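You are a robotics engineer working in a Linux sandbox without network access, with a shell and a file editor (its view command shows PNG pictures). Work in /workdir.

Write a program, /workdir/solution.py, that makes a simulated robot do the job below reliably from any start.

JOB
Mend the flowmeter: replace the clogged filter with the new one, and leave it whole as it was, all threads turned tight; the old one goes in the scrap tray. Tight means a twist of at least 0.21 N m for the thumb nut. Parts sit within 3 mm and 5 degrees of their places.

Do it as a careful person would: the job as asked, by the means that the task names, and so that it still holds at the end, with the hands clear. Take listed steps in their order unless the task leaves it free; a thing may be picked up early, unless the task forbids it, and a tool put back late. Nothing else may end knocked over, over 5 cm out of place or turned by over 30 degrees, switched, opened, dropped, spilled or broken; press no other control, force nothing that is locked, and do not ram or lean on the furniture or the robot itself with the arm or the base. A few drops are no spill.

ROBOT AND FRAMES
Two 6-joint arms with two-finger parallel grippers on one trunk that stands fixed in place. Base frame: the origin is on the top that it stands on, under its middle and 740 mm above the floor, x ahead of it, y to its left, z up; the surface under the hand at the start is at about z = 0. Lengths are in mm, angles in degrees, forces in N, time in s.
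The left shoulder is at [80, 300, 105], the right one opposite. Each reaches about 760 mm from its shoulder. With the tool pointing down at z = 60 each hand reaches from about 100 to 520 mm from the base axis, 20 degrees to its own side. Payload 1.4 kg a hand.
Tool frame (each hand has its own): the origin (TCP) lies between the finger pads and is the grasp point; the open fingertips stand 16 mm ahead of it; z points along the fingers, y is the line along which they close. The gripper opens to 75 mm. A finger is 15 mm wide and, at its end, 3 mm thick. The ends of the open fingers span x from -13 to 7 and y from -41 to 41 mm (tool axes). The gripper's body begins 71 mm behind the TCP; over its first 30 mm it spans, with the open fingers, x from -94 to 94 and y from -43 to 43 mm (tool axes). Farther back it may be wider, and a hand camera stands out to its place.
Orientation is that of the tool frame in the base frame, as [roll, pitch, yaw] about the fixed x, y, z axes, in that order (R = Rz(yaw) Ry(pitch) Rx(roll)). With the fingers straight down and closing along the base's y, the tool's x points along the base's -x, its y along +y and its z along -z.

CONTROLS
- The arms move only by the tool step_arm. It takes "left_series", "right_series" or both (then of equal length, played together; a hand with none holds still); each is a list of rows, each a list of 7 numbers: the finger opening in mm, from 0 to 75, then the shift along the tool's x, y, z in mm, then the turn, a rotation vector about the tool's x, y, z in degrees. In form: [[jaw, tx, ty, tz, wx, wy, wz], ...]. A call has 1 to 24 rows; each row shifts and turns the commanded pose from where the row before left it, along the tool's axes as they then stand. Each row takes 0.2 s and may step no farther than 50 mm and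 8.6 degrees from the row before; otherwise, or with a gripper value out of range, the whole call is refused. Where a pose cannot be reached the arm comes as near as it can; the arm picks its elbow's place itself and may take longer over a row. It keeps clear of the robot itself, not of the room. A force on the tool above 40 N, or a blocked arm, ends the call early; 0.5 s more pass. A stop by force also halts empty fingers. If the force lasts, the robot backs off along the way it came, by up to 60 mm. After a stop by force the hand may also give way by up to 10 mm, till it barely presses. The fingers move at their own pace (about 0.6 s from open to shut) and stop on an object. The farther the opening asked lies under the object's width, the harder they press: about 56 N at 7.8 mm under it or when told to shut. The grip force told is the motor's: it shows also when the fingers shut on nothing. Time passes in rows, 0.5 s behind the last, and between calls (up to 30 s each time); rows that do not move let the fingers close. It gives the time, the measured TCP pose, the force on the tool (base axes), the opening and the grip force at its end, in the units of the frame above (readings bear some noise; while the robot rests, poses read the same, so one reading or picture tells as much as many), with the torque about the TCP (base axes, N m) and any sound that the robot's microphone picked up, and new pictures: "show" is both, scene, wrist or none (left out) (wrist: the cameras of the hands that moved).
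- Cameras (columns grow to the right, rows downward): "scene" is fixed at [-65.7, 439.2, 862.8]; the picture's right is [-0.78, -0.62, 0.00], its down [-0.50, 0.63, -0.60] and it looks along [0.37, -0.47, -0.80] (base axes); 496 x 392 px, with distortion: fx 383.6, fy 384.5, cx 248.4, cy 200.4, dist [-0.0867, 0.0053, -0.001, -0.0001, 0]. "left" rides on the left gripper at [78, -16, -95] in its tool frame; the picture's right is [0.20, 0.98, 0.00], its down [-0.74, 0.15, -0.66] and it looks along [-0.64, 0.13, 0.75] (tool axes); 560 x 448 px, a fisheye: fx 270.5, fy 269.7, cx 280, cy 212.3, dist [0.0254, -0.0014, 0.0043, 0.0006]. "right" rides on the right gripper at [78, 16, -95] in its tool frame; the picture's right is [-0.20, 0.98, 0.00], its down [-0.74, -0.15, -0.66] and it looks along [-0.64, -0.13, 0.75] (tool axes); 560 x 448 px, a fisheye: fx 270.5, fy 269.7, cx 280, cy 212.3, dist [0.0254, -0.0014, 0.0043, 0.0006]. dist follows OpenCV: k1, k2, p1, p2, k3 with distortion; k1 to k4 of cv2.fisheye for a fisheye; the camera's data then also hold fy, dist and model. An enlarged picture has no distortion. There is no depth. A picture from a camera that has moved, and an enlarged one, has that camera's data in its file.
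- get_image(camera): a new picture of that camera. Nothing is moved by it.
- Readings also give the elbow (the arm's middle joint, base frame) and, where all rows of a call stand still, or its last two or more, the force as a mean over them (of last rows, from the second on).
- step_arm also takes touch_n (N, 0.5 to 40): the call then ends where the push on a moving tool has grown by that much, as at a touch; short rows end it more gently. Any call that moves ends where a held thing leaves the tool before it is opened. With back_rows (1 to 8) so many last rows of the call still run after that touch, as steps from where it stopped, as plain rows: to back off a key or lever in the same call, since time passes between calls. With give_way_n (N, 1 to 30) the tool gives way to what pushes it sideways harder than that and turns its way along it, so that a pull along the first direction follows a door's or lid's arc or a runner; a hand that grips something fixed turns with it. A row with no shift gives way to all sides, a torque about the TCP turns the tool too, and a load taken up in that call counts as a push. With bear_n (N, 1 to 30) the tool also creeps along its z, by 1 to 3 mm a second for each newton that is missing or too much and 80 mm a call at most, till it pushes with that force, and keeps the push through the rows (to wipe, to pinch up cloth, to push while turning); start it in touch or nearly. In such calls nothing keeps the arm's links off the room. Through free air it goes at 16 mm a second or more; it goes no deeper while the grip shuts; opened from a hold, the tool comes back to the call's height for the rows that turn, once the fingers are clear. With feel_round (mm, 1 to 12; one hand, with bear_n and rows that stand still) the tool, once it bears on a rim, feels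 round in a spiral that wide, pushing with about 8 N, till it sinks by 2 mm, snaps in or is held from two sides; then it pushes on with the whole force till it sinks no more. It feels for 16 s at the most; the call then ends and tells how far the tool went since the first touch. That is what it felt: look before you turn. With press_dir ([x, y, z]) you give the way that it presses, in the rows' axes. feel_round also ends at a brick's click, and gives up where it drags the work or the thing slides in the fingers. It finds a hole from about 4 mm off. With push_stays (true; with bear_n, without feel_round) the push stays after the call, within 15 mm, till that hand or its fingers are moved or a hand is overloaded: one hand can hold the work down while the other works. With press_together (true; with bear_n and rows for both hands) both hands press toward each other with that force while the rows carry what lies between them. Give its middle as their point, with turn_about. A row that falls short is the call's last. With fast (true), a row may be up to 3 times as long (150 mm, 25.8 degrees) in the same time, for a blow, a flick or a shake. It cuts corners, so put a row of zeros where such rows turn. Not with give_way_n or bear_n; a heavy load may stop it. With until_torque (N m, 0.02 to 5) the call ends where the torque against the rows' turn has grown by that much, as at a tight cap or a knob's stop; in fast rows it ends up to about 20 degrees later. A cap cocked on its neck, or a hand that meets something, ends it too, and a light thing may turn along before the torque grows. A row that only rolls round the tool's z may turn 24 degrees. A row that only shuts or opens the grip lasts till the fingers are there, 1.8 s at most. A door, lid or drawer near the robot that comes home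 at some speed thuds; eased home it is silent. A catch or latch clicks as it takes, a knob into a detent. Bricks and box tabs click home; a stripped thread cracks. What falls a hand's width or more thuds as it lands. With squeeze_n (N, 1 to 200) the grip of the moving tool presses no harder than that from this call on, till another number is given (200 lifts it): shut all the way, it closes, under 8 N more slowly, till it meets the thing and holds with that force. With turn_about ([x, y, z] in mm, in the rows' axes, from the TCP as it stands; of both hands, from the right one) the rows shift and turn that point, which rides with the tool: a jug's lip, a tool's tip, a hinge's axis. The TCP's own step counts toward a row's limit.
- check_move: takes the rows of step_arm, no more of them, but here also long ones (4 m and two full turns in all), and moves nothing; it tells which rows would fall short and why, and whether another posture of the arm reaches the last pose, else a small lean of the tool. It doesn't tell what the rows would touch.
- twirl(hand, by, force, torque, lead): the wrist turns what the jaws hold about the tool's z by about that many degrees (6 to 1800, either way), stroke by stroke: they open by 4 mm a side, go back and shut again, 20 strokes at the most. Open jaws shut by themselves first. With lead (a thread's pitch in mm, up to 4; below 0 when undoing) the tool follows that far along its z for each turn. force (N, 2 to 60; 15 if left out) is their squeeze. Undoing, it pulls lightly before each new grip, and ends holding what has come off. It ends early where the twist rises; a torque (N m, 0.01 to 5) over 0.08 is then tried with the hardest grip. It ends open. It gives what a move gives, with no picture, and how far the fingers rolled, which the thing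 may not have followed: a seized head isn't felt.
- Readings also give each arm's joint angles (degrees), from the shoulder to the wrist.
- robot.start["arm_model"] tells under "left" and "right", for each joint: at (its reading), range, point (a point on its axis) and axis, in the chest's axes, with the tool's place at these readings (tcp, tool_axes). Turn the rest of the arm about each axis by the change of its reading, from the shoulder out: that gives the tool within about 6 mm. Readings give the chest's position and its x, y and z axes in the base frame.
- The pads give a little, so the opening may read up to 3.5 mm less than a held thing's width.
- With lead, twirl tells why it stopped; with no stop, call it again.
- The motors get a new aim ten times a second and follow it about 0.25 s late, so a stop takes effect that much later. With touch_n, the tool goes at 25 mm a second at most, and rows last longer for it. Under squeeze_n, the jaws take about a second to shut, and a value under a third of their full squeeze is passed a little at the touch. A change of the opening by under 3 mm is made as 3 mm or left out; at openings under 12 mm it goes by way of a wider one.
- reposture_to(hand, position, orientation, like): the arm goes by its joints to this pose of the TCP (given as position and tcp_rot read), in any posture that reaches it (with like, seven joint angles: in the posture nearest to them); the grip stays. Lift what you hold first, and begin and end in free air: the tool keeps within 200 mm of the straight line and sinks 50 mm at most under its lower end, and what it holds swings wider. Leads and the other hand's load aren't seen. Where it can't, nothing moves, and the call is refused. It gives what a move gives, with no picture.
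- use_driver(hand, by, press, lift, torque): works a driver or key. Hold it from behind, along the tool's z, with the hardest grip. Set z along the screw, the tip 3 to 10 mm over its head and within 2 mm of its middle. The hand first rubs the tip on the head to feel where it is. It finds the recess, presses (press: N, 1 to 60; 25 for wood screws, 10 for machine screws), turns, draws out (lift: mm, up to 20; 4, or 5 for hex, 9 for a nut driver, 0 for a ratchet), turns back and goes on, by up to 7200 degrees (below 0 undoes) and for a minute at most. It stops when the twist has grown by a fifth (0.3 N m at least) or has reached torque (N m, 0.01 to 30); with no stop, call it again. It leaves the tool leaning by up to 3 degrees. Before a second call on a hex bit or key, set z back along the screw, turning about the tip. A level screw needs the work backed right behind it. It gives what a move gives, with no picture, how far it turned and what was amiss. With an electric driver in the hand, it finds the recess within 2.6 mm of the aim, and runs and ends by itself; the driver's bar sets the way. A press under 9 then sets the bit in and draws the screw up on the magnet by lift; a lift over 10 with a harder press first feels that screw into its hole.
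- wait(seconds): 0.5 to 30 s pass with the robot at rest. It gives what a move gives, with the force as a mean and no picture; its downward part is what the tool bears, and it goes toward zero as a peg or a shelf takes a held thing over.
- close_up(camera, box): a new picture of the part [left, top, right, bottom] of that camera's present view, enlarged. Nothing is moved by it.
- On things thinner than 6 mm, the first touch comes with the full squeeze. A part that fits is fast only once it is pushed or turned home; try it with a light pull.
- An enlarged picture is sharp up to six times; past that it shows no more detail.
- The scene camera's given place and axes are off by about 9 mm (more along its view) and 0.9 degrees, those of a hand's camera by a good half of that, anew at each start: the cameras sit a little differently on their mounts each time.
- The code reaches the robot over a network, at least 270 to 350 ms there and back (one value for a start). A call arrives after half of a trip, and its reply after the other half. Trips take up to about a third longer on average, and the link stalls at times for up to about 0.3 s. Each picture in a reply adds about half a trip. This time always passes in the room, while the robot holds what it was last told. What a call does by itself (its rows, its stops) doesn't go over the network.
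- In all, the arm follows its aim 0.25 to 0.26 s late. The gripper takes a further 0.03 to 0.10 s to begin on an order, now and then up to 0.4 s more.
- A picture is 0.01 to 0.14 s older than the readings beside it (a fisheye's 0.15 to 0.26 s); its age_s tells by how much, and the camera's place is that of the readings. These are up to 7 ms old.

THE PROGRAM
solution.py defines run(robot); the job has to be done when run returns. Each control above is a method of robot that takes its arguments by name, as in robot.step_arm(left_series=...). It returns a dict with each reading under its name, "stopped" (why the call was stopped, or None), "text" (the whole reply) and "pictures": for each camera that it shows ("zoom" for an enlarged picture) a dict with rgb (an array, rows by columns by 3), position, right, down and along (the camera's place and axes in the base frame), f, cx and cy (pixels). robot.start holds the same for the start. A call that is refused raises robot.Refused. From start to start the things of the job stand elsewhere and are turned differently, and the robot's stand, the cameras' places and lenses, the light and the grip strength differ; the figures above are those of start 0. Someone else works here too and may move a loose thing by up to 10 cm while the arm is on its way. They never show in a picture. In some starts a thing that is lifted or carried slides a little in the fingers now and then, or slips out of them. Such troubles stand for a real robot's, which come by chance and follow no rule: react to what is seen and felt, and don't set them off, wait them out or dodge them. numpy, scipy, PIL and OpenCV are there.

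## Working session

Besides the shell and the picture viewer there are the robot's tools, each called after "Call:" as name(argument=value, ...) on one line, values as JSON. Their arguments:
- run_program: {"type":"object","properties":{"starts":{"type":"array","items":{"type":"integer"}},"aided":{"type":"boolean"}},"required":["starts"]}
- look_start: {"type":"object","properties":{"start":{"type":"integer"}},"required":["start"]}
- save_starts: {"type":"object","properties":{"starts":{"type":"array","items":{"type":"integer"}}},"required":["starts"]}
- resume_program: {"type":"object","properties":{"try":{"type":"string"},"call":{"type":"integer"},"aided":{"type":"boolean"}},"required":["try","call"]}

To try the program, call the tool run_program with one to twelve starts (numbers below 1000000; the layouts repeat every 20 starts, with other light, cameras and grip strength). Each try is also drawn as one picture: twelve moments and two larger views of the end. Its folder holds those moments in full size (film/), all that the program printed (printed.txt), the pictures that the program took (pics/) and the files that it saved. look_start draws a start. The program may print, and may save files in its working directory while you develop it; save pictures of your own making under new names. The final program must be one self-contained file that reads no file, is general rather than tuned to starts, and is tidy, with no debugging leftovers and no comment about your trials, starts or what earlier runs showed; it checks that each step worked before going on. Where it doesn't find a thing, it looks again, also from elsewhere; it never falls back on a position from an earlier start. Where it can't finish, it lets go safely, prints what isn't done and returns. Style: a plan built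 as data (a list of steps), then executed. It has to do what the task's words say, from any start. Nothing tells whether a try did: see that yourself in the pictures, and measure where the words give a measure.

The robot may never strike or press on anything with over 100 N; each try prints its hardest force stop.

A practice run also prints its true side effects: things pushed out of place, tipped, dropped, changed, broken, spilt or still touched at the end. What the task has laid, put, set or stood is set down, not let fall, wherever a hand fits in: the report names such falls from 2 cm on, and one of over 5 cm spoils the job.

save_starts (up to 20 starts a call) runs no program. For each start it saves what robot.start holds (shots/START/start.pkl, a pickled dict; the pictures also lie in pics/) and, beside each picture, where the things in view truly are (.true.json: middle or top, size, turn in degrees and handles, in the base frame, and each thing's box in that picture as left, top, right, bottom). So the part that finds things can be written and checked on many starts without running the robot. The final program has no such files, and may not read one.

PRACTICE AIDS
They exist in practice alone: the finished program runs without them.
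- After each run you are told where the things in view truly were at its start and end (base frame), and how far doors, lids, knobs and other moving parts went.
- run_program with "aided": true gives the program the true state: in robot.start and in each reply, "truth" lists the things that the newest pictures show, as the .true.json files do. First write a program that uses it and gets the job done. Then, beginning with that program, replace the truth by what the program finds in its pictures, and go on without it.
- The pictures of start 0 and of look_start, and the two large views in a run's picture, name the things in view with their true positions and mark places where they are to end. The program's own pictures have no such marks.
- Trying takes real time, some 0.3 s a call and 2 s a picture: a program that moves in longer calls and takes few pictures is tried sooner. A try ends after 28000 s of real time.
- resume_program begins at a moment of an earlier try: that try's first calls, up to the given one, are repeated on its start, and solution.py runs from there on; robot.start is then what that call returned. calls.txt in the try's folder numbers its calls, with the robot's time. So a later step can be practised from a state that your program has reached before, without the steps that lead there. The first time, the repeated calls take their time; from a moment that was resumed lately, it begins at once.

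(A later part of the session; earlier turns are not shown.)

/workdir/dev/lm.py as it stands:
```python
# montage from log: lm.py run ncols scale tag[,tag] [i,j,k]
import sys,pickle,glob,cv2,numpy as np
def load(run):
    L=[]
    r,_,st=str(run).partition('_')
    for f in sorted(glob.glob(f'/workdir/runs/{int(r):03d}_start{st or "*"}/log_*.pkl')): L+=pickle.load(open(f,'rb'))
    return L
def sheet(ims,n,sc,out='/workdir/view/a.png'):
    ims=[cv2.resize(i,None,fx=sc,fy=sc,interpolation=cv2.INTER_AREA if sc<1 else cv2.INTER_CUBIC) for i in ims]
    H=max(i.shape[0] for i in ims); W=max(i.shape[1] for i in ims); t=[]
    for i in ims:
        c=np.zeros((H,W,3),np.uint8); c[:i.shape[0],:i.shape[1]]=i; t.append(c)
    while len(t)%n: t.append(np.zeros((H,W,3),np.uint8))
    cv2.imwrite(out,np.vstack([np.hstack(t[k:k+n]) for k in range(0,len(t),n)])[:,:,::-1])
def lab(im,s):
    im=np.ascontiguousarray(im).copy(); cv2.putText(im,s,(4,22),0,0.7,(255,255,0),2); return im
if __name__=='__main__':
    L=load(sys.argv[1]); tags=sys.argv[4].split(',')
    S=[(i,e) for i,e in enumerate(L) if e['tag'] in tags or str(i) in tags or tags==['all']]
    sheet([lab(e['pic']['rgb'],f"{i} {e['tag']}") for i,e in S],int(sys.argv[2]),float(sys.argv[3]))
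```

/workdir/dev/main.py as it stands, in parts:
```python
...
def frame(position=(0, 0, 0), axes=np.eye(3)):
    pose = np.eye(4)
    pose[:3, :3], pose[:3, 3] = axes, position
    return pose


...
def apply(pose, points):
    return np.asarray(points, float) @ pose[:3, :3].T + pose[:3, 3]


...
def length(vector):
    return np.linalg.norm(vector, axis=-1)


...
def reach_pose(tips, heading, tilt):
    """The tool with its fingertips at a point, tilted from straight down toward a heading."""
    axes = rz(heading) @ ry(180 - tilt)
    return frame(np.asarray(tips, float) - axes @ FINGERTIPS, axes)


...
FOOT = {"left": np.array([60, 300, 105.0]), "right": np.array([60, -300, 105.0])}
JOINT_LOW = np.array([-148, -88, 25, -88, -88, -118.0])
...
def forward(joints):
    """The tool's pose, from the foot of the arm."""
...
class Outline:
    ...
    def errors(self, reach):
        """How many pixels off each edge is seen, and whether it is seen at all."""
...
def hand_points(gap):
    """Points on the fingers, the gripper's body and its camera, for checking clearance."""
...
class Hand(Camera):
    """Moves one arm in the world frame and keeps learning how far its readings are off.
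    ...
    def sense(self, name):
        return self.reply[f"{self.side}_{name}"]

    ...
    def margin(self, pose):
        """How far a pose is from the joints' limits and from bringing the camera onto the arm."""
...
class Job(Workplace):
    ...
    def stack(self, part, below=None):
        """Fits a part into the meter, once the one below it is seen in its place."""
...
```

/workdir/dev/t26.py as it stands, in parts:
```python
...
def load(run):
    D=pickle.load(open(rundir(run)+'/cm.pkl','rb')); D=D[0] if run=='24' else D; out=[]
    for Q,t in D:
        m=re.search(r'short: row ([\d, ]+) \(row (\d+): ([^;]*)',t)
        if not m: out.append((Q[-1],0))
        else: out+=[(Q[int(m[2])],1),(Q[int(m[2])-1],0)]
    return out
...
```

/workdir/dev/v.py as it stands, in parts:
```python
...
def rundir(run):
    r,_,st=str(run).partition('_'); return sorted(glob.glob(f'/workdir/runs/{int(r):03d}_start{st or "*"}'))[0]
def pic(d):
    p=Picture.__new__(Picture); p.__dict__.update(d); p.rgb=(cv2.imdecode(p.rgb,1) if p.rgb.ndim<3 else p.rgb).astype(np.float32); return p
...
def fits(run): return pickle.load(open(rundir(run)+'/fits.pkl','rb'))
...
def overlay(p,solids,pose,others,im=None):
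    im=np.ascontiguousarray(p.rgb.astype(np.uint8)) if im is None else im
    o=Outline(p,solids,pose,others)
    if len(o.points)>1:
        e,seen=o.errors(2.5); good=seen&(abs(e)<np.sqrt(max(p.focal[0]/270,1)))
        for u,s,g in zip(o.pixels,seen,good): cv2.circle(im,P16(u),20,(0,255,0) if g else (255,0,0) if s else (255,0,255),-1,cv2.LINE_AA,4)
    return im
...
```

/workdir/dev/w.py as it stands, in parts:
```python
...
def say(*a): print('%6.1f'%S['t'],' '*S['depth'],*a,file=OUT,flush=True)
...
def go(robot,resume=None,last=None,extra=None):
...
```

Call:
resume_program(try="025_start29", call=701, aided=true)

```text
start 29: the program ran to its end; ended at 1267 s after 7 calls; force stops 0; side effects: none; picture: runs/027_start29/film.png
truly, at the start (base frame, mm): new filter middle [215.0, 125.0, 14.0], turned 53.0 degrees; flow straightener middle [360.0, 0.0, 91.0], turned -90.0 degrees; inlet nozzle middle [377.0, 0.0, 93.0], turned -90.0 degrees; thumb nut middle [428.0, 0.0, 70.0], turned -90.0 degrees; thumb nut middle [326.0, 59.0, 70.0], turned -90.0 degrees; thumb nut middle [326.0, -59.0, 70.0], turned -90.0 degrees; scrap top [347.0, -224.0, 4.0], turned -97.0 degrees; scrap tray middle [347.0, -224.0, 20.0], turned -97.0 degrees; calculator middle [690.0, -340.0, 10.0], turned -84.0 degrees; carton middle [680.0, 470.0, 40.0], turned -85.0 degrees; leaflet middle [642.0, -33.0, 133.0], turned -93.0 degrees; notebook middle [640.0, -530.0, 7.0], turned -104.0 degrees
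truly, at the end (base frame, mm): flow straightener middle [361.0, 0.0, 91.0], turned -90.0 degrees; inlet nozzle middle [378.0, -1.0, 93.0], turned -90.0 degrees; thumb nut middle [394.0, 59.0, 64.0], turned -162.0 degrees; thumb nut middle [292.0, 1.0, 64.0], turned -81.0 degrees; thumb nut middle [396.0, -59.0, 64.0], turned -2.0 degrees; clogged filter middle [353.0, -227.0, 18.0], turned -122.0 degrees; scrap top [347.0, -224.0, 4.0], turned -97.0 degrees; leaflet middle [642.0, -33.0, 133.0], turned -93.0 degrees; scrap tray middle [347.0, -224.0, 20.0], turned -97.0 degrees
time_s: 1260.0
left_position: [176.1, 486.6, 193.0]
left_tcp_rot: [-178.1, 7.3, -120.4]
left_wrist_force: [-0.1, -0.1, 0.5]
left_torque: [0.01, -0.01, 0.0]
left_finger_gap: 39.5
left_grasp_force: 0.0
left_joint angles: [-59.6, -6.4, 0.0, 94.2, 84.9, 88.1, 0.0]
left_elbow: [55.1, 292.0, 366.9]
right_position: [385.1, 78.1, 123.4]
right_tcp_rot: [178.2, 20.1, -131.4]
right_wrist_force: [0.6, 0.8, 0.4]
right_torque: [0.01, 0.0, 0.0]
right_finger_gap: 39.9
right_grasp_force: 0.0
right_joint angles: [48.7, 49.5, 0.0, 33.9, 76.5, 88.2, 0.1]
right_elbow: [205.9, -134.1, 276.1]
right joints allow a turn about the tool's z of: [120.0, -120.0]
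chest position: [0.2, -0.0, 105.0]
chest axes: [[1.0, 0.0, 0.0], [0.0, 1.0, 0.0], [0.0, 0.0, 1.0]]
[48.7 49.6 33.8 76.5 -1.8  0.1] [ 33.9  62.2 111.4]
[304.9   4.9 182.3]
[48.7, 49.6, 0.0, 34.4, 76.6, 88.2, 0.0] [48.7 49.5 34.6 76.5 -1.8  0.1] [-4.1, -4.3, -2.9]
[305.7   5.6 183.7]
[48.7, 49.6, 0.0, 34.4, 76.6, 88.2, 0.0] [48.7 49.6 34.4 76.6 -1.8  0.1] [-4.1, -4.5, -2.7]
[305.8   5.6 183.8]
[48.7, 49.7, 0.0, 34.3, 76.6, 88.2, 0.0] [48.7 49.7 34.3 76.6 -1.8  0.1] [-4.7, -3.7, -2.8]
```

```bash
cd /workdir; cat > dev/g.py <<'E'
# python3 dev/g.py RUN ncols scale ids : overlay of the guesses
from v import *
F=fits(sys.argv[1]); sheet([lab(overlay(pic(e['pic']),e['solids'],e['guess'],e['others']),"%d guess %.2f s%.0f"%(i,e['fit'].share,e['search'])) for i in map(int,sys.argv[4].split(',')) for e in [F[i]]],int(sys.argv[2]),float(sys.argv[3]))
E
cd dev; python3 g.py 25_29 3 0.7 288,298,308,427,430,440; grep "look_at_meter" ../runs/025_start29/trace.txt | awk '$1>700' | cut -c1-100 | awk 'NR<14 || NR%4==0' | head -40; grep calibrate_mount ../runs/025_start29/trace.txt
```

```text
 702.0    look_at_meter True #94 share 0.87 n 188 [ 1.1  0.2  1.1 -0.1  0.1 -0.1]
 702.0   look_at_meter True #96 share 0.86 n 184 [ 0.1  0.1  0.2 -0.   0.1 -0. ]
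 708.9    look_at_meter True #98 share 0.86 n 223 [-0.8 -0.2  0.1  0.  -0.1  0. ]
 708.9   look_at_meter True #100 share 0.87 n 221 [-0.2 -0.   0.1  0.   0.   0. ]
 718.2   look_at_meter True #102 share 0.89 n 183 [ 0.   0.6 -0.5 -0.1 -0.   0. ]
 768.0   look_at_meter True #107 share 1.00 n 116 [-0.  -0.6 -0.3  0.1  0.  -0. ]
 768.0   look_at_meter True #109 share 1.00 n 116 [ 0.  -0.2 -0.1  0.  -0.   0. ]
 768.0   look_at_meter True #111 share 1.00 n 116 [-0.  -0.1 -0.1 -0.  -0.   0. ]
 768.0   look_at_meter True #113 share 1.00 n 116 [-0. -0. -0. -0. -0.  0.]
 778.1   look_at_meter True #115 share 0.99 n 120 [-0.4  0.3  0.3 -0.  -0.   0. ]
 893.9   look_at_meter True #245 share 1.00 n 164 [-0.  -0.6 -0.1  0.   0.   0.1]
 893.9   look_at_meter True #247 share 1.00 n 164 [-0.1 -0.2 -0.1 -0.   0.   0. ]
 893.9   look_at_meter True #249 share 1.00 n 164 [-0.1 -0.1 -0.  -0.   0.   0. ]
 947.2    look_at_meter True #262 share 0.94 n 167 [-0.3  0.3 -0.3 -0.   0.  -0. ]
 996.6   look_at_meter True #273 share 0.99 n 188 [-0.   1.   0.  -0.1 -0.1 -0.1]
1025.8   look_at_meter True #281 share 0.99 n 170 [ 0.3  0.2  0.  -0.   0.  -0. ]
1049.5   look_at_meter True #291 share 1.00 n 147 [-0.1  0.  -0.  -0.  -0.  -0. ]
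1070.0   look_at_meter True #301 share 0.99 n 147 [-0.  -0.2  0.1  0.   0.  -0. ]
1112.2   look_at_meter True #312 share 1.00 n 119 [-0.1  0.  -0.1  0.   0.   0. ]
1116.0   look_at_meter True #320 share 0.92 n 132 [-0.1 -0.  -0.   0.   0.   0. ]
1137.9   look_at_meter True #330 share 1.00 n 123 [-0.  0. -0.  0.  0. -0.]
1253.3   look_at_meter True #425 share 0.78 n 159 [-0.3 -1.2 -0.1 -0.   0.1 -0. ]
1288.9   look_at_meter True #438 share 0.84 n 192 [ 0.7  0.5  0.7  0.   0.1 -0. ]
1337.8   look_at_meter False #459 share 0.12 n 31 [0. 0. 0. 0. 0. 0.]
1385.1    look_at_meter False #477 share 0.16 n 44 [0. 0. 0. 0. 0. 0.]
  20.1   calibrate_mount True #6 share 0.99 n 166
 516.4    calibrate_mount True #72 share 0.97 n 155
```

View /workdir/view/a.png

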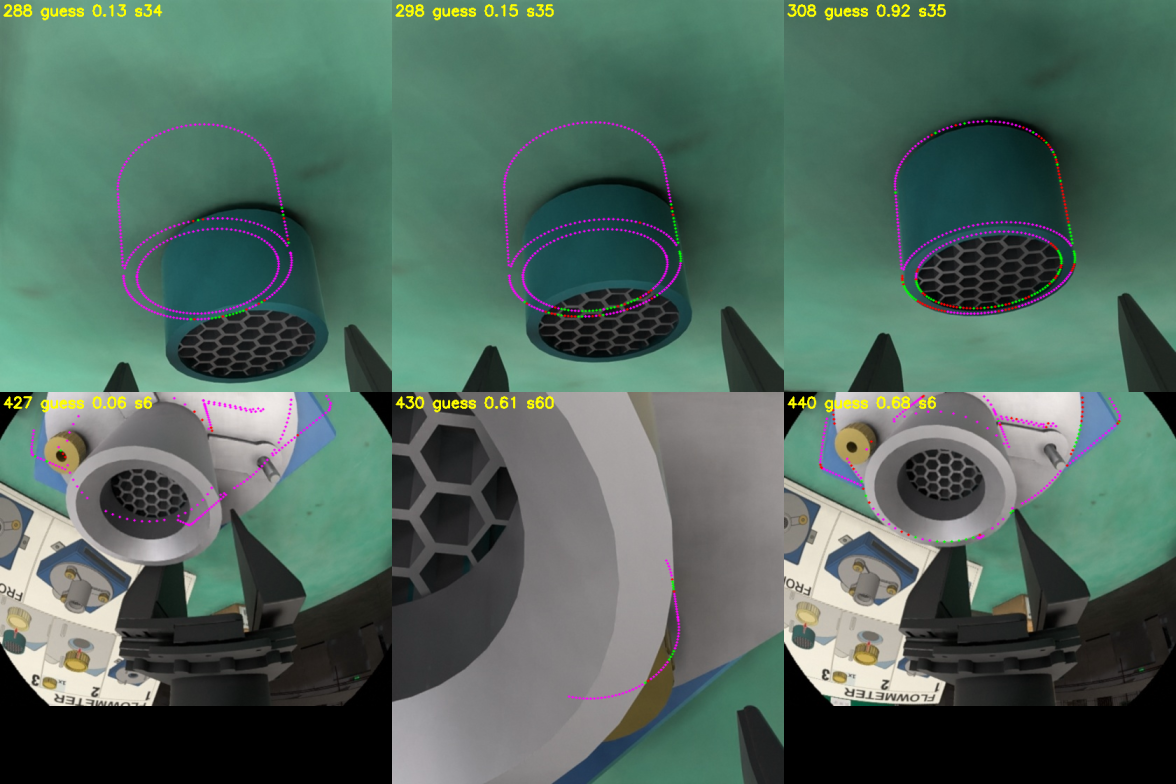

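```bash
cd /workdir; ls runs/027_start29/pics | tail; python3 - <<'E'
import sys,glob,json; sys.path.insert(0,'dev')
from v import *
F=fits('25_29'); e=F[427]; ims=[]
for f in ['runs/025_start29/pics/'+x for x in sorted(__import__('os').listdir('runs/025_start29/pics')) if x.startswith('702') and x.endswith('png')]+sorted(glob.glob('runs/027_start29/pics/*right.png'))[-3:]:
    p=pic(e['pic']); p.rgb=cv2.imread(f)[...,::-1].astype(np.float32); j=json.load(open(f[:-3]+'json')); print(f,j.get('age_s'),j['position'])
    ims.append(lab(overlay(p,e['solids'],e['guess'],e['others']),f[-14:]))
sheet(ims,4,0.65)
E
```

```text
761_right.json
761_right.png
763_right.json
763_right.png
765_right.json
765_right.png
768_scene.json
768_scene.png
runs/027_start29/pics/761_right.png 0.224 [304.9, 4.9, 182.3]
runs/027_start29/pics/763_right.png 0.211 [305.7, 5.6, 183.7]
runs/027_start29/pics/765_right.png 0.215 [305.8, 5.6, 183.8]
```

View /workdir/view/a.png

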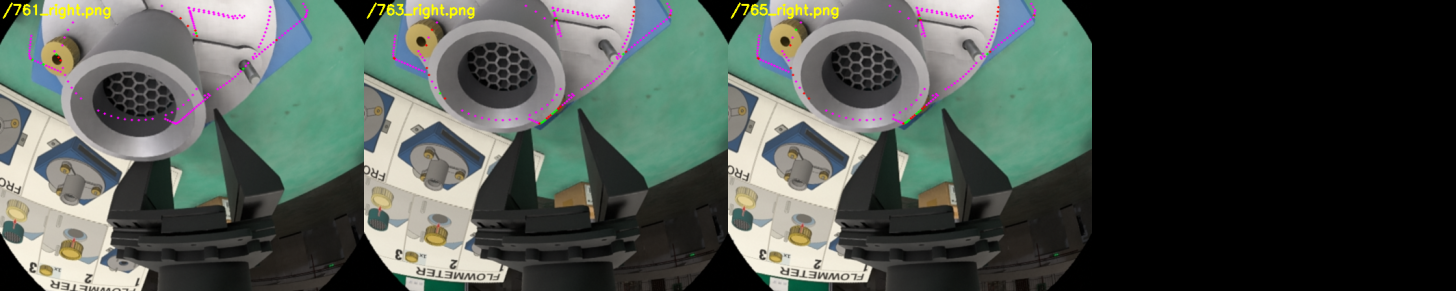

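```bash
cd /workdir; awk '$2>=1296 && $2<=1315' runs/025_start29/calls.txt | tr '\n' ';'; cat > solution.py <<'E'
import sys; sys.path.insert(0,'/workdir/dev')
from w import *
_p=Hand.play
def play(h,steps,learn=0.0,**o):
    r=_p(h,steps,learn,**o)
    say('   play n=%d'%len(steps),'cmd',h.command,'got',np.array(h.sense('joint angles')),'lag',h.lag,h.sense('wrist_force'))
    return r
Hand.play=play
class Stop(Exception): pass
def run(robot):
    rec=Job.recover; n=[0]
    def recover(j,t):
        n[0]+=1
        if n[0]>1: raise Stop()
        rec(j,t)
    Job.recover=recover
    try: go(robot,resume=('025_start29',691),last=15)
    except Stop: pass
E
```

```text
731 1296.2 s step_arm;732 1296.5 s get_image;733 1297.0 s close_up;734 1298.5 s step_arm;735 1299.6 s step_arm;736 1300.6 s step_arm;737 1301.7 s step_arm;738 1302.7 s step_arm;739 1303.7 s step_arm;740 1305.1 s step_arm;741 1306.8 s step_arm;742 1307.7 s step_arm;743 1308.0 s close_up;744 1309.8 s step_arm;745 1311.7 s step_arm;746 1312.0 s get_image;747 1312.9 s close_up;748 1314.5 s step_arm;749 1314.8 s close_up;
```

Call:
resume_program(try="025_start29", call=691, aided=true)

```text
start 29: the program ran to its end; ended at 1274 s after 21 calls; force stops 0; side effects: none; picture: runs/028_start29/film.png
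truly, at the start (base frame, mm): new filter middle [215.0, 125.0, 14.0], turned 53.0 degrees; flow straightener middle [360.0, 0.0, 91.0], turned -90.0 degrees; inlet nozzle middle [377.0, 0.0, 93.0], turned -90.0 degrees; thumb nut middle [428.0, 0.0, 70.0], turned -90.0 degrees; thumb nut middle [326.0, 59.0, 70.0], turned -90.0 degrees; thumb nut middle [326.0, -59.0, 70.0], turned -90.0 degrees; scrap top [347.0, -224.0, 4.0], turned -97.0 degrees; scrap tray middle [347.0, -224.0, 20.0], turned -97.0 degrees; calculator middle [690.0, -340.0, 10.0], turned -84.0 degrees; carton middle [680.0, 470.0, 40.0], turned -85.0 degrees; leaflet middle [642.0, -33.0, 133.0], turned -93.0 degrees; notebook middle [640.0, -530.0, 7.0], turned -104.0 degrees
truly, at the end (base frame, mm): flow straightener middle [361.0, 0.0, 91.0], turned -90.0 degrees; inlet nozzle middle [378.0, -1.0, 93.0], turned -90.0 degrees; thumb nut middle [394.0, 58.0, 64.0], turned -161.0 degrees; thumb nut middle [292.0, 1.0, 64.0], turned -81.0 degrees; thumb nut middle [396.0, -59.0, 64.0], turned -2.0 degrees; clogged filter middle [353.0, -227.0, 18.0], turned -122.0 degrees; scrap top [347.0, -224.0, 4.0], turned -97.0 degrees; leaflet middle [642.0, -33.0, 133.0], turned -93.0 degrees; scrap tray middle [347.0, -224.0, 20.0], turned -97.0 degrees
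Trouble: the right arm was stopped: out of reach
Trouble: the right arm was stopped: out of reach
```

```bash
cd /workdir; grep -e play -e best -e EXC -e "!!" -e False runs/028_start29/trace.txt | cut -c1-190 | sed 's/  */ /g' | head -64
```

```text
 0.0 best right [-20]
1249.3 play n=5 cmd [49.8 31.9 64.2 54.1 6.5 19.7] got [49.4 32.7 0. 63.7 54.5 95.9 19.4] lag [ 0.2 -0.4 0.2 -0.3 0.3 0.2] [4.5, 4.4, 1.8]
1249.3 best right [-20]
1252.2 play n=2 cmd [49.8 32.6 59.4 58.1 6.5 19.7] got [49.4 32.4 0. 59.1 58. 95.9 19.4] lag [0.3 0. 0.3 0. 0.5 0.3] [2.4, 2.3, 1.3]
1253.4 play n=2 cmd [50.2 31.9 64.6 54.2 7. 20. ] got [49.9 32.6 0. 63.7 55.1 96.7 19.9] lag [ 0.3 -0.3 0.6 -0.4 0.4 0.2] [0.1, -0.7, 0.2]
1253.4 best right [10. 49. 40.8]
1257.5 play n=1 cmd [50.2 31.9 64.6 54.2 7. 20. ] got [49.8 32.2 0. 64.8 54.1 96.6 19.8] lag [ 0.3 -0.3 0.6 -0.4 0.4 0.2] [1.9, 1.3, -0.2]
1258.6 play n=1 cmd [50.2 32.5 60.6 57.6 7. 20. ] got [49.9 32.1 0. 60.8 57.2 96.6 19.8] lag [0.3 0.2 0. 0.1 0.4 0.2] [-3.4, -3.3, -3.4]
1260.4 play n=5 cmd [48.8 50.2 34.5 77.1 -2. 0. ] got [48.6 49.8 0. 33.3 76.6 88.1 0.1] lag [0.3 0.3 0.5 0.4 0.2 0.1] [0.7, 1.2, 0.7]
1260.4 look_at_meter False #6 share 0.14 n 24 [0. 0. 0. 0. 0. 0.]
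1263.4 play n=2 cmd [48.5 56. 26.7 82. -2.2 -0.3] got [48.4 57.5 0. 22.6 73.8 87.7 -0.3] lag [ 0.2 -1.2 3.6 5.5 0.1 -0. ] [-3.1, -3.7, -2.3]
1264.9 play n=3 cmd [48.4 53.4 32.6 85.3 -2.3 -0.4] got [48.5 56.1 0. 31.2 71.6 87.4 -1.5] lag [ 0. -2.2 2. 11.2 0.2 0.7] [10.4, 10.4, -3.2]
1266.3 play n=3 cmd [48.3 51.7 33.4 89.5 -2.2 0.4] got [48.3 49.5 0. 36.2 78.7 87.4 -0.3] lag [ 0.1 0.9 -1.5 11. 0.3 0.7] [1.6, 3.6, 0.9]
1267.7 play n=2 cmd [48.3 54.8 29.9 89.3 -2.1 0.4] got [48.3 53.9 0. 33. 76.9 87.7 0.1] lag [ 0.1 1. -2.6 11.9 0.2 0.5] [2.5, 2.6, -1.6]
1268.7 play n=1 cmd [48.4 54.8 28.8 90.2 -2.2 0.2] got [48.3 53.3 0. 32.6 77.3 87.7 0. ] lag [ 0.1 1.2 -3.1 12.4 0.2 0.3] [-0.8, 1.6, -1.4]
1270.2 play n=1 cmd [48.4 54.8 28.8 90.2 -2.2 0.2] got [48.2 52.8 0. 33.5 77.6 87.7 0. ] lag [ 0.1 1.2 -3.1 12.4 0.2 0.3] [-3.5, -2.6, -2.1]
1271.2 !! step_arm None ['right hand out of reach, approached as far as the arm can: row 1 (row 1: joint 4 at its end (1 is at the shoulder); short by 5.0 mm and 0.0 degrees)', "right join
1271.2 play n=3 cmd [48.2 52.6 34. 77.3 -2.3 0. ] got [48.2 52.7 0. 33.7 77.5 87.7 0. ] lag [0. 0. 0. 0. 0. 0.] [-0.1, 0.3, -2.1]
1271.2 EXC move Failed('the right arm was stopped: out of reach')
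1271.2 EXC slide Failed('the right arm was stopped: out of reach')
1271.2 EXC take Failed('the right arm was stopped: out of reach')
1272.2 play n=1 cmd [48.2 52.6 34. 77.3 -2.3 0. ] got [48.3 52.5 0. 33.3 77.2 87.7 0. ] lag [0. 0. 0. 0. 0. 0.] [-1.9, -3.4, -2.1]
1273.6 !! step_arm None ['right hand out of reach, approached as far as the arm can: row 3 (row 3: joint 4 at its end (1 is at the shoulder); short by 13.0 mm and 0.0 degrees)', "right joi
1273.6 play n=3 cmd [48.2 49.8 31.7 77.1 -2.2 -0. ] got [48.2 49.7 0. 31.8 77.1 87.8 0. ] lag [0. 0. 0. 0. 0. 0.] [-3.2, -3.4, -4.1]
1273.6 EXC move Failed('the right arm was stopped: out of reach')
1273.6 EXC recover Failed('the right arm was stopped: out of reach')
```

```bash
cd /workdir
python3 - <<'E'
import sys; sys.path.insert(0,'dev')
from v import *
import main
main.JOINT_LOW[2]=40
job,*_=pickle.load(open('runs/025_start29/state_691.pkl','rb'))
h=job.hands[0]; h.errors[:]=0; h.anchor=frame(FOOT['left'])
for z,t in ((7,42),(7,45),(14,48),(14,50),(14,-43),(10.4,-40),(10.4,-43)):
    print(z,t,apply(reach_pose([0,0,z],0,t),hand_points(40))[:,2].min().round(1))
print('   ',*['%4d'%s for s in range(0,121,5)],sep='')
for r in range(180,480,20):
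    print(r,*['%4d'%min(h.margin(reach_pose([60+r,300,z],s,t)) for t in (46,20,0,-20,-43) for z in (8,50)) for s in range(0,121,5)],sep='')
E
cat dev/mock.py
```

```text
7 42 3.3
7 45 3.1
14 48 9.5
14 50 4.8
14 -43 9.2
10.4 -40 5.8
10.4 -43 5.6
      0   5  10  15  20  25  30  35  40  45  50  55  60  65  70  75  80  85  90  95 100 105 110 115 120
180 -20 -20 -18 -16 -12  -9  -5  -1   1   2   3   4   6   7   9   4  -1  -5 -10 -14 -18 -22 -25 -29 -32
200 -14 -13 -12 -10  -7  -4  -2  -1   0   0   1   3   4   6   8   8   2  -2  -7 -12 -16 -20 -24 -27 -30
220  -8  -8  -8  -7  -7  -6  -5  -4  -3  -1   0   1   3   5   7   9   5   0  -5  -9 -14 -18 -22 -26 -29
240 -12 -12 -11 -11 -10  -9  -8  -7  -5  -4  -2   0   1   3   6   8   8   2  -2  -7 -12 -17 -21 -25 -28
260 -16 -16 -15 -15 -14 -13 -11 -10  -8  -6  -4  -2   0   2   4   7  10   4   0  -6 -11 -15 -19 -23 -27
280 -21 -20 -20 -19 -18 -17 -15 -14 -12 -10  -7  -5  -2   0   3   6   9   6   0  -4  -9 -14 -18 -23 -26
300 -27 -27 -26 -25 -24 -22 -20 -18 -16 -13 -11  -8  -5  -2   1   4   8   8   2  -3  -8 -13 -17 -22 -26
320 -99 -99 -99 -37 -33 -30 -27 -24 -21 -18 -15 -11  -8  -5  -1   2   6  10   3  -1  -7 -12 -17 -21 -25
340 -99 -99 -99 -99 -99 -99 -99 -39 -30 -25 -20 -16 -12  -8  -4   0   4   9   5   0  -6 -11 -16 -20 -24
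360 -99 -99 -99 -99 -99 -99 -99 -99 -99 -99 -30 -23 -17 -12  -7  -2   2   7   6   0  -5 -10 -15 -19 -24
380 -99 -99 -99 -99 -99 -99 -99 -99 -99 -99 -99 -99 -26 -18 -12  -6   0   4   7   1  -4  -9 -14 -19 -23
400 -99 -99 -99 -99 -99 -99 -99 -99 -99 -99 -99 -99 -99 -99 -19 -11  -4   1   5   0  -6 -12 -18 -24 -30
420 -99 -99 -99 -99 -99 -99 -99 -99 -99 -99 -99 -99 -99 -99 -99 -20 -10  -2   2  -4 -11 -18 -25 -99 -99
440 -99 -99 -99 -99 -99 -99 -99 -99 -99 -99 -99 -99 -99 -99 -99 -99 -21  -7   0  -8 -17 -31 -99 -99 -99
460 -99 -99 -99 -99 -99 -99 -99 -99 -99 -99 -99 -99 -99 -99 -99 -99 -99 -99  -6 -17 -99 -99 -99 -99 -99
# kinematic mock: python3 dev/mock.py layouts seed  (seed>0: loose things get moved)
import os; os.environ['OMP_NUM_THREADS']=os.environ['OPENBLAS_NUM_THREADS']='1'
import traceback,sys,pickle,json,glob,time; sys.path.insert(0,'/workdir/dev')
import main as M
from main import *
cv2.setNumThreads(1); np.set_printoptions(precision=0,suppress=True,linewidth=200)
class Ref(Exception): pass
class Robot:
    Refused=Ref
    def __init__(s,n):
        s.start=pickle.load(open(f'/workdir/shots/{n}/start.pkl','rb')); s.r=dict(s.start); s.t=0; s.worst={}; s.job=None; s.step=''
        s.T={k:frame(s.r[k+'_position'],Rotation.from_euler('xyz',s.r[k+'_tcp_rot'],True).as_matrix()) for k in FOOT}
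        s.things={}
        for f in glob.glob(f'/workdir/shots/{n}/pics/*.true.json'):
            d=json.load(open(f)); s.things.update({t['name']:t for t in (d if isinstance(d,list) else d['things'])})
        s.meter=((np.array(s.things['inlet nozzle']['centre'])-[17,0,93])/10).round()*10
        s.tall={}
        for k in ('leaflet','carton','calculator','notebook'):
            if k in s.things:
                t=s.things[k]; a,b,c=np.array(t['size'])/2
                P=box((-a,a),(-b,b),[0])+(box((-a,a),(30,40),[2*c]) if k=='leaflet' else box((-a,a),(-b,b),[2*c]))
                s.tall[k]=Block(P,UNKNOWN).moved(frame([*(t['centre']-s.meter)[:2],0],rz(t['yaw'])))
    def note(s,k,v):
        if v<s.worst.get(k,(1e9,))[0]: s.worst[k]=(round(v),s.step,'/'.join(f.name for f in traceback.extract_stack() if f.name in 'inspect take put take_stance spin tighten hover use'.split()))
    def step_arm(s,**kw):
        k='left' if 'left_series' in kw else 'right'; s.r=dict(s.r,text='',stopped=None); j=s.job; h=j.hands[k!='left']
        for row in kw[k+'_series']:
            f=3 if kw.get('fast') else 1
            if length(np.array(row[1:4]))>50*f or length(np.array(row[4:]))>8.6*f: raise Ref(f'row too long {row}')
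            s.T[k]=s.T[k]@frame(row[1:4],turn(np.radians(row[4:]))); s.t+=.2
            q=backward(frame(-FOOT[k])@s.T[k]); s.note('limit',min(*(q-JOINT_LOW),*(JOINT_HIGH-q)))
            cam=rz(-q[0])@apply(forward(q),HAND_CAMERA); tip=apply(forward(q),FINGERTIPS)
            s.note('self',min(length(cam-[0,0,min(cam[2],-30)])-112,length(tip[:2])-160+.5*(tip[2]+105)))
            if j.truth:
                P=frame(-s.meter)@s.T[k]; pts=apply(P,hand_points(row[0]))
                if h.held: pts=np.vstack([pts,apply(P@h.hold,h.held.points)])
                A=rz(q[0]); p=FOOT[k]-s.meter+A[:,0]*20; J=[p]
                for a,l in zip(q[1:4],([0,0,UPPER_ARM],FOREARM,[0,0,WRIST])): A=A@ry(a); p=p+A@l; J.append(p)
                J.append(apply(P,[-44,0,-90])); arm=np.vstack([np.linspace(a,b,8) for a,b in zip(J,J[1:])])
                for n,b in s.tall.items(): s.note(n[:4],b.distance(pts).min()); s.note(n[:4]+'A',b.distance(arm).min()-40)
                s.note('pole',length(arm[:,:2]+s.meter[:2]).min()-65)
        gap=row[0]
        if h.held: gap=h.held.width-1.5
        elif gap<19: gap=min(j.parts[2:-1],key=lambda p:length(j.truth[p][:3,3]+[0,0,p.grip_height]-apply(h.pose,FINGERTIPS))).width-1.5
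        s.t+=1; s.r.update({k+'_finger_gap':gap,k+'_position':s.T[k][:3,3],k+'_tcp_rot':Rotation.from_matrix(s.T[k][:3,:3]).as_euler('xyz',True),k+'_torque':[0,0,.6*(row[0]==0)]}); return s.r
    def check_move(s,**kw): return dict(text='')
    def reposture_to(s,**kw): return s.r
class FakePic:
    def __init__(s,j): s.j=j
    def hues(s,p):
        j=s.j; S=[x.moved(j.truth[q]) for q in j.truth for x in q.solids]+list(j.rb.tall.values())
        W=TABLE+j.rb.meter
        return np.where((np.min([x.distance(TABLE) for x in S],0)>0)&(W[...,0]>-30)&(abs(W[...,1])<680),GREEN,METAL)
class J(Job):
    truth=None
    def look_at_meter(s): return True
    def check_hold(s): return True
    def find_meter(s):
        rb=s.rb; m=frame(rb.meter); s.scene.mount=s.scene.mount@m; s.posts.pose=inverse(m)
        for h in s.hands: h.anchor=inverse(m)@h.anchor
        s.truth={p:p.pose.copy() for p in s.parts if p.pose is not None}
        for p in (s.new_filter,s.tray): t=rb.things[p.name]; s.truth[p]=frame([*(t['centre']-rb.meter)[:2],0],rz(t['yaw']))
        return True
    def seen(s,part,camera):
        v=camera.view; return len(Outline(camera.lens,part.solids,v@s.truth[part],s.bodies(camera,part)).points)
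    def sight(s,part,camera,guess,doubt=3,yaws=0):
        if length(guess[:3,3]-s.truth[part][:3,3])<9 and s.seen(part,camera)>14: part.pose=s.truth[part].copy(); return True
        return False
    def spot(s,part,camera):
        if camera is s.scene or s.seen(part,camera)>14: part.pose=s.truth[part].copy(); return True
    def press_down(s,pose,h): s.hand.slide(pose); return 0
    def let_go(s,part): s.truth[part]=part.pose.copy(); Job.let_go(s,part)
    def spin(s,nut,st,turns,sq): Job.spin(s,nut,st,.1,sq); nut.pose[2,3]=70 if sq>40 else 62; s.rb.note('stroke',abs(st[1]-st[2]))
    def free_spot(s,p): r=Job.free_spot(s,p); s.log.append('%s@%s'%(p.name[-6:],r[:2,3]+s.rb.meter[:2])); return r
    def take(s,p,*a): r=Job.take(s,p,*a); s.log.append(s.hand.side[0].upper()); return r
Hand.calibrate_mount=lambda h:True
def shove(j,p,rng):
    for _ in range(50):
        P=frame([*polar(rng.uniform(50,100),rng.uniform(0,360)),0])@j.truth[p]@frame(axes=rz(rng.uniform(-20,20))); P[2,3]=0
        S=[x.moved(j.truth[q]) for q in j.truth if q is not p for x in q.solids]+list(j.rb.tall.values())
        pts=apply(P,p.points); pts=np.vstack([pts,(pts+P[:3,3])/2])
        if min(x.distance(pts).min() for x in S)>12 and P[0,3]+j.rb.meter[0]>60: j.truth[p]=P; j.log.append('%s->%s'%(p.name[-6:],P[:2,3]+j.rb.meter[:2])); return
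def one(n,seed):
    rb=Robot(n); j=rb.job=J(rb); j.rb=rb; j.log=[]; rng=np.random.default_rng(seed*100+n); t0=time.time()
    for h in j.hands: h.errors[:]=0
    Camera.picture=lambda c,*a:FakePic(j)
    for i,st in enumerate(plan(j)):
        rb.step=i
        if seed:
            p={10:j.tray,11:j.new_filter,12:j.straightener,13:j.nozzle,15:j.nuts[1]}.get(i)
            if p: shove(j,p,rng)
        if execute(j,[st]): print('NOT DONE',st[0]); break
    print(n,'t%d rt%d'%(rb.t,time.time()-t0),' '.join(j.log),{k:v for k,v in rb.worst.items() if v[0]<{'limit':1,'self':3,'stroke':70}.get(k,25)},flush=True)
if __name__=='__main__':
    for n in eval(sys.argv[1]): one(n,int(sys.argv[2]))
```

```bash
cd /workdir; cat > dev/t27.py <<'E'
from v import *
import re
from scipy.optimize import differential_evolution as de
D=pickle.load(open(rundir('26')+'/cm.pkl','rb')); S=[]
print(max((m[1] for d in D if (m:=re.search(r'short: row ([^(]*)',d[6]))),key=len))
for side,at,tilt,sw,mg,A,t in D:
    m=re.search(r'short: row ([\d, ]+) \(row (\d+): ([^;]*)',t); rows=[int(x) for x in m[1].split(',')] if m else []
    first=min([r for r in rows if r>=17],default=25)
    for k in range(8):
        if k+17<=first: S.append((frame(FOOT[side]-FOOT['left']+[0,0,105])@forward(A[k]),k+17==first,side))
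y=np.array([s[1] for s in S]); H=hand_points(60); nf=2*14*4*4
H=np.vstack([H[:nf:3],H[nf:]]); nf=len(H[:nf:3]) if 0 else len(range(0,nf,3)); grp=np.r_[np.zeros(nf,int),np.ones(56,int),2*np.ones(len(H)-nf-56,int)]
P=np.array([apply(s[0],H) for s in S]); print(P.shape,y.sum())
def gap(x):
    r,top,px,py,pz,m,cx=x
    col=np.hypot(np.maximum(length(P[...,:2]-[cx,0]),0),np.maximum(P[...,2]-top,0))-r
    q=np.maximum(np.stack([P[...,0]-px,abs(P[...,1])-py,P[...,2]-pz],-1),0); pl=length(q)-m
    return col.min(1),pl.min(1)
def cost(x): g=np.minimum(*gap(x)); return np.where(y,2/(1+np.exp(-np.clip(g,-50,50)/2)),1/(1+np.exp(np.clip(g,-50,50)/2))).sum()
r=de(cost,[(30,110),(30,250),(0,100),(40,160),(0,60),(0,40),(-20,30)],seed=1,maxiter=30,popsize=8,tol=1e-3); g=np.minimum(*gap(r.x))
print(r.x,'missed',np.sort(g[y&(g>0)]).round(),'false',np.sort(g[~y&(g<0)]).round()[::4],(~y).sum(),'by col',(gap(r.x)[0][y]<0).sum())
E
cd dev; time python3 t27.py
```

```text
12, 13, 14, 15, 16, 17, 18, 19, 20, 21, 22, 23, 24 
(2374, 242, 3) 390
[ 38.21 104.79  21.04  91.19  60.    21.78  30.  ] missed [ 0.  0.  0.  0.  0.  0.  1.  1.  1.  1.  1.  1.  1.  1.  1.  1.  2.  2.  2.  2.  2.  2.  2.  2.  2.  3.  3.  3.  3.  3.  3.  3.  3.  3.  3.  3.  3.  3.  3.  3.  3.  3.  4.  4.  4.  4.  4.  4.  4.
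  4.  4.  5.  5.  5.  5.  5.  5.  5.  5.  5.  5.  5.  5.  6.  6.  6.  6.  6.  6.  6.  6.  6.  6.  6.  6.  7.  7.  7.  7.  7.  7.  7.  7.  8.  8.  8.  8.  8.  8.  8.  8.  8.  9.  9.  9.  9.  9.  9.
  9.  9.  9. 10. 10. 10. 10. 10. 10. 11. 11. 11. 11. 11. 11. 11. 11. 11. 11. 11. 12. 12. 12. 12. 12. 12. 12. 13. 13. 13. 13. 13. 13. 13. 13. 14. 14. 14. 14. 14. 15. 15. 16. 16. 16. 16. 16. 17. 17.
 17. 17. 17. 20. 21.] false [-27. -22. -21. -19. -17. -16. -15. -13. -11. -11. -11. -10.  -9.  -8.  -8.  -8.  -7.  -7.  -7.  -6.  -6.  -6.  -5.  -5.  -4.  -4.  -3.  -3.  -3.  -2.  -2.  -1.  -1.  -1.  -1.  -0.  -0.] 1984 by col 166
real	1m49.041s
user	1m40.329s
sys	0m10.245s
```

```bash
cd /workdir; python3 - <<'E'
import glob,re,collections
R=collections.defaultdict(list)
for f in sorted(glob.glob('runs/02[135]_start*/trace.txt')):
    depth=None
    for l in open(f):
        ind=len(l[7:])-len(l[7:].lstrip())
        if re.match(r'\s*spot ',l[7:]): depth=ind; continue
        if depth is not None and ind>depth and 'sight' in l:
            m=re.search(r'sight (.*?) (scene|left|right) (\w+) #\d+ share ([\d.]+) n (\d+)',l)
            e=re.search(r'err\[([^\]]*)\]',l); err=max(abs(float(x)) for x in e[1].split()) if e else -1
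            if m[3]=='True' or float(m[4])>0.45: R[m[1][:9],m[2]=='scene'].append('%s/%s%s'%(m[4][1:],m[5],'' if m[3]=='True' and 0<=err<15 else 'F' if m[3]=='False' else '!%.0f'%err))
        elif depth is not None and ind<=depth: depth=None
for k,v in R.items(): print(k,' '.join(sorted(v)))
E
```

```text
('new filte', False) .53/16F .56/67F .57/69F .71/81!75 .89/113 .94/88 .95/147
('scrap tra', True) .12/34 .17/44 .18/16!41 .19/16!41 .19/16!60 .19/46!-1 .20/47!-1 .21/57 .24/64 .28/72!-1 .32/86 .60/160 .67/176 .73/199 .96/265!-1
('scrap tra', False) .07/19 .08/17 .08/17 .14/18 .14/20 .14/33 .26/52 .27/52 .27/61 .29/40 .30/64 .42/93 .43/86 .44/101 .60/82 .61/162!34 .62/122 .67/147!19 .73/32!46 .75/120!38 .77/105 .83/116
('new filte', True) .00/102 .00/102 .00/106 .00/107 .00/108 .00/108 .00/109 .00/112 .00/114 .00/119 .00/120 .00/130 .00/136 .00/137 .00/60 .00/77 .78/102 .80/102 .95/141 .99/110 .99/130
('inlet noz', False) .41/60 .41/65
('thumb nut', False) .60/33!422 .68/19F .77/27F .84/31 .84/61 .94/83
('thumb nut', True) .00/54
('flow stra', False) .93/187
('inlet noz', True) .38/71
```

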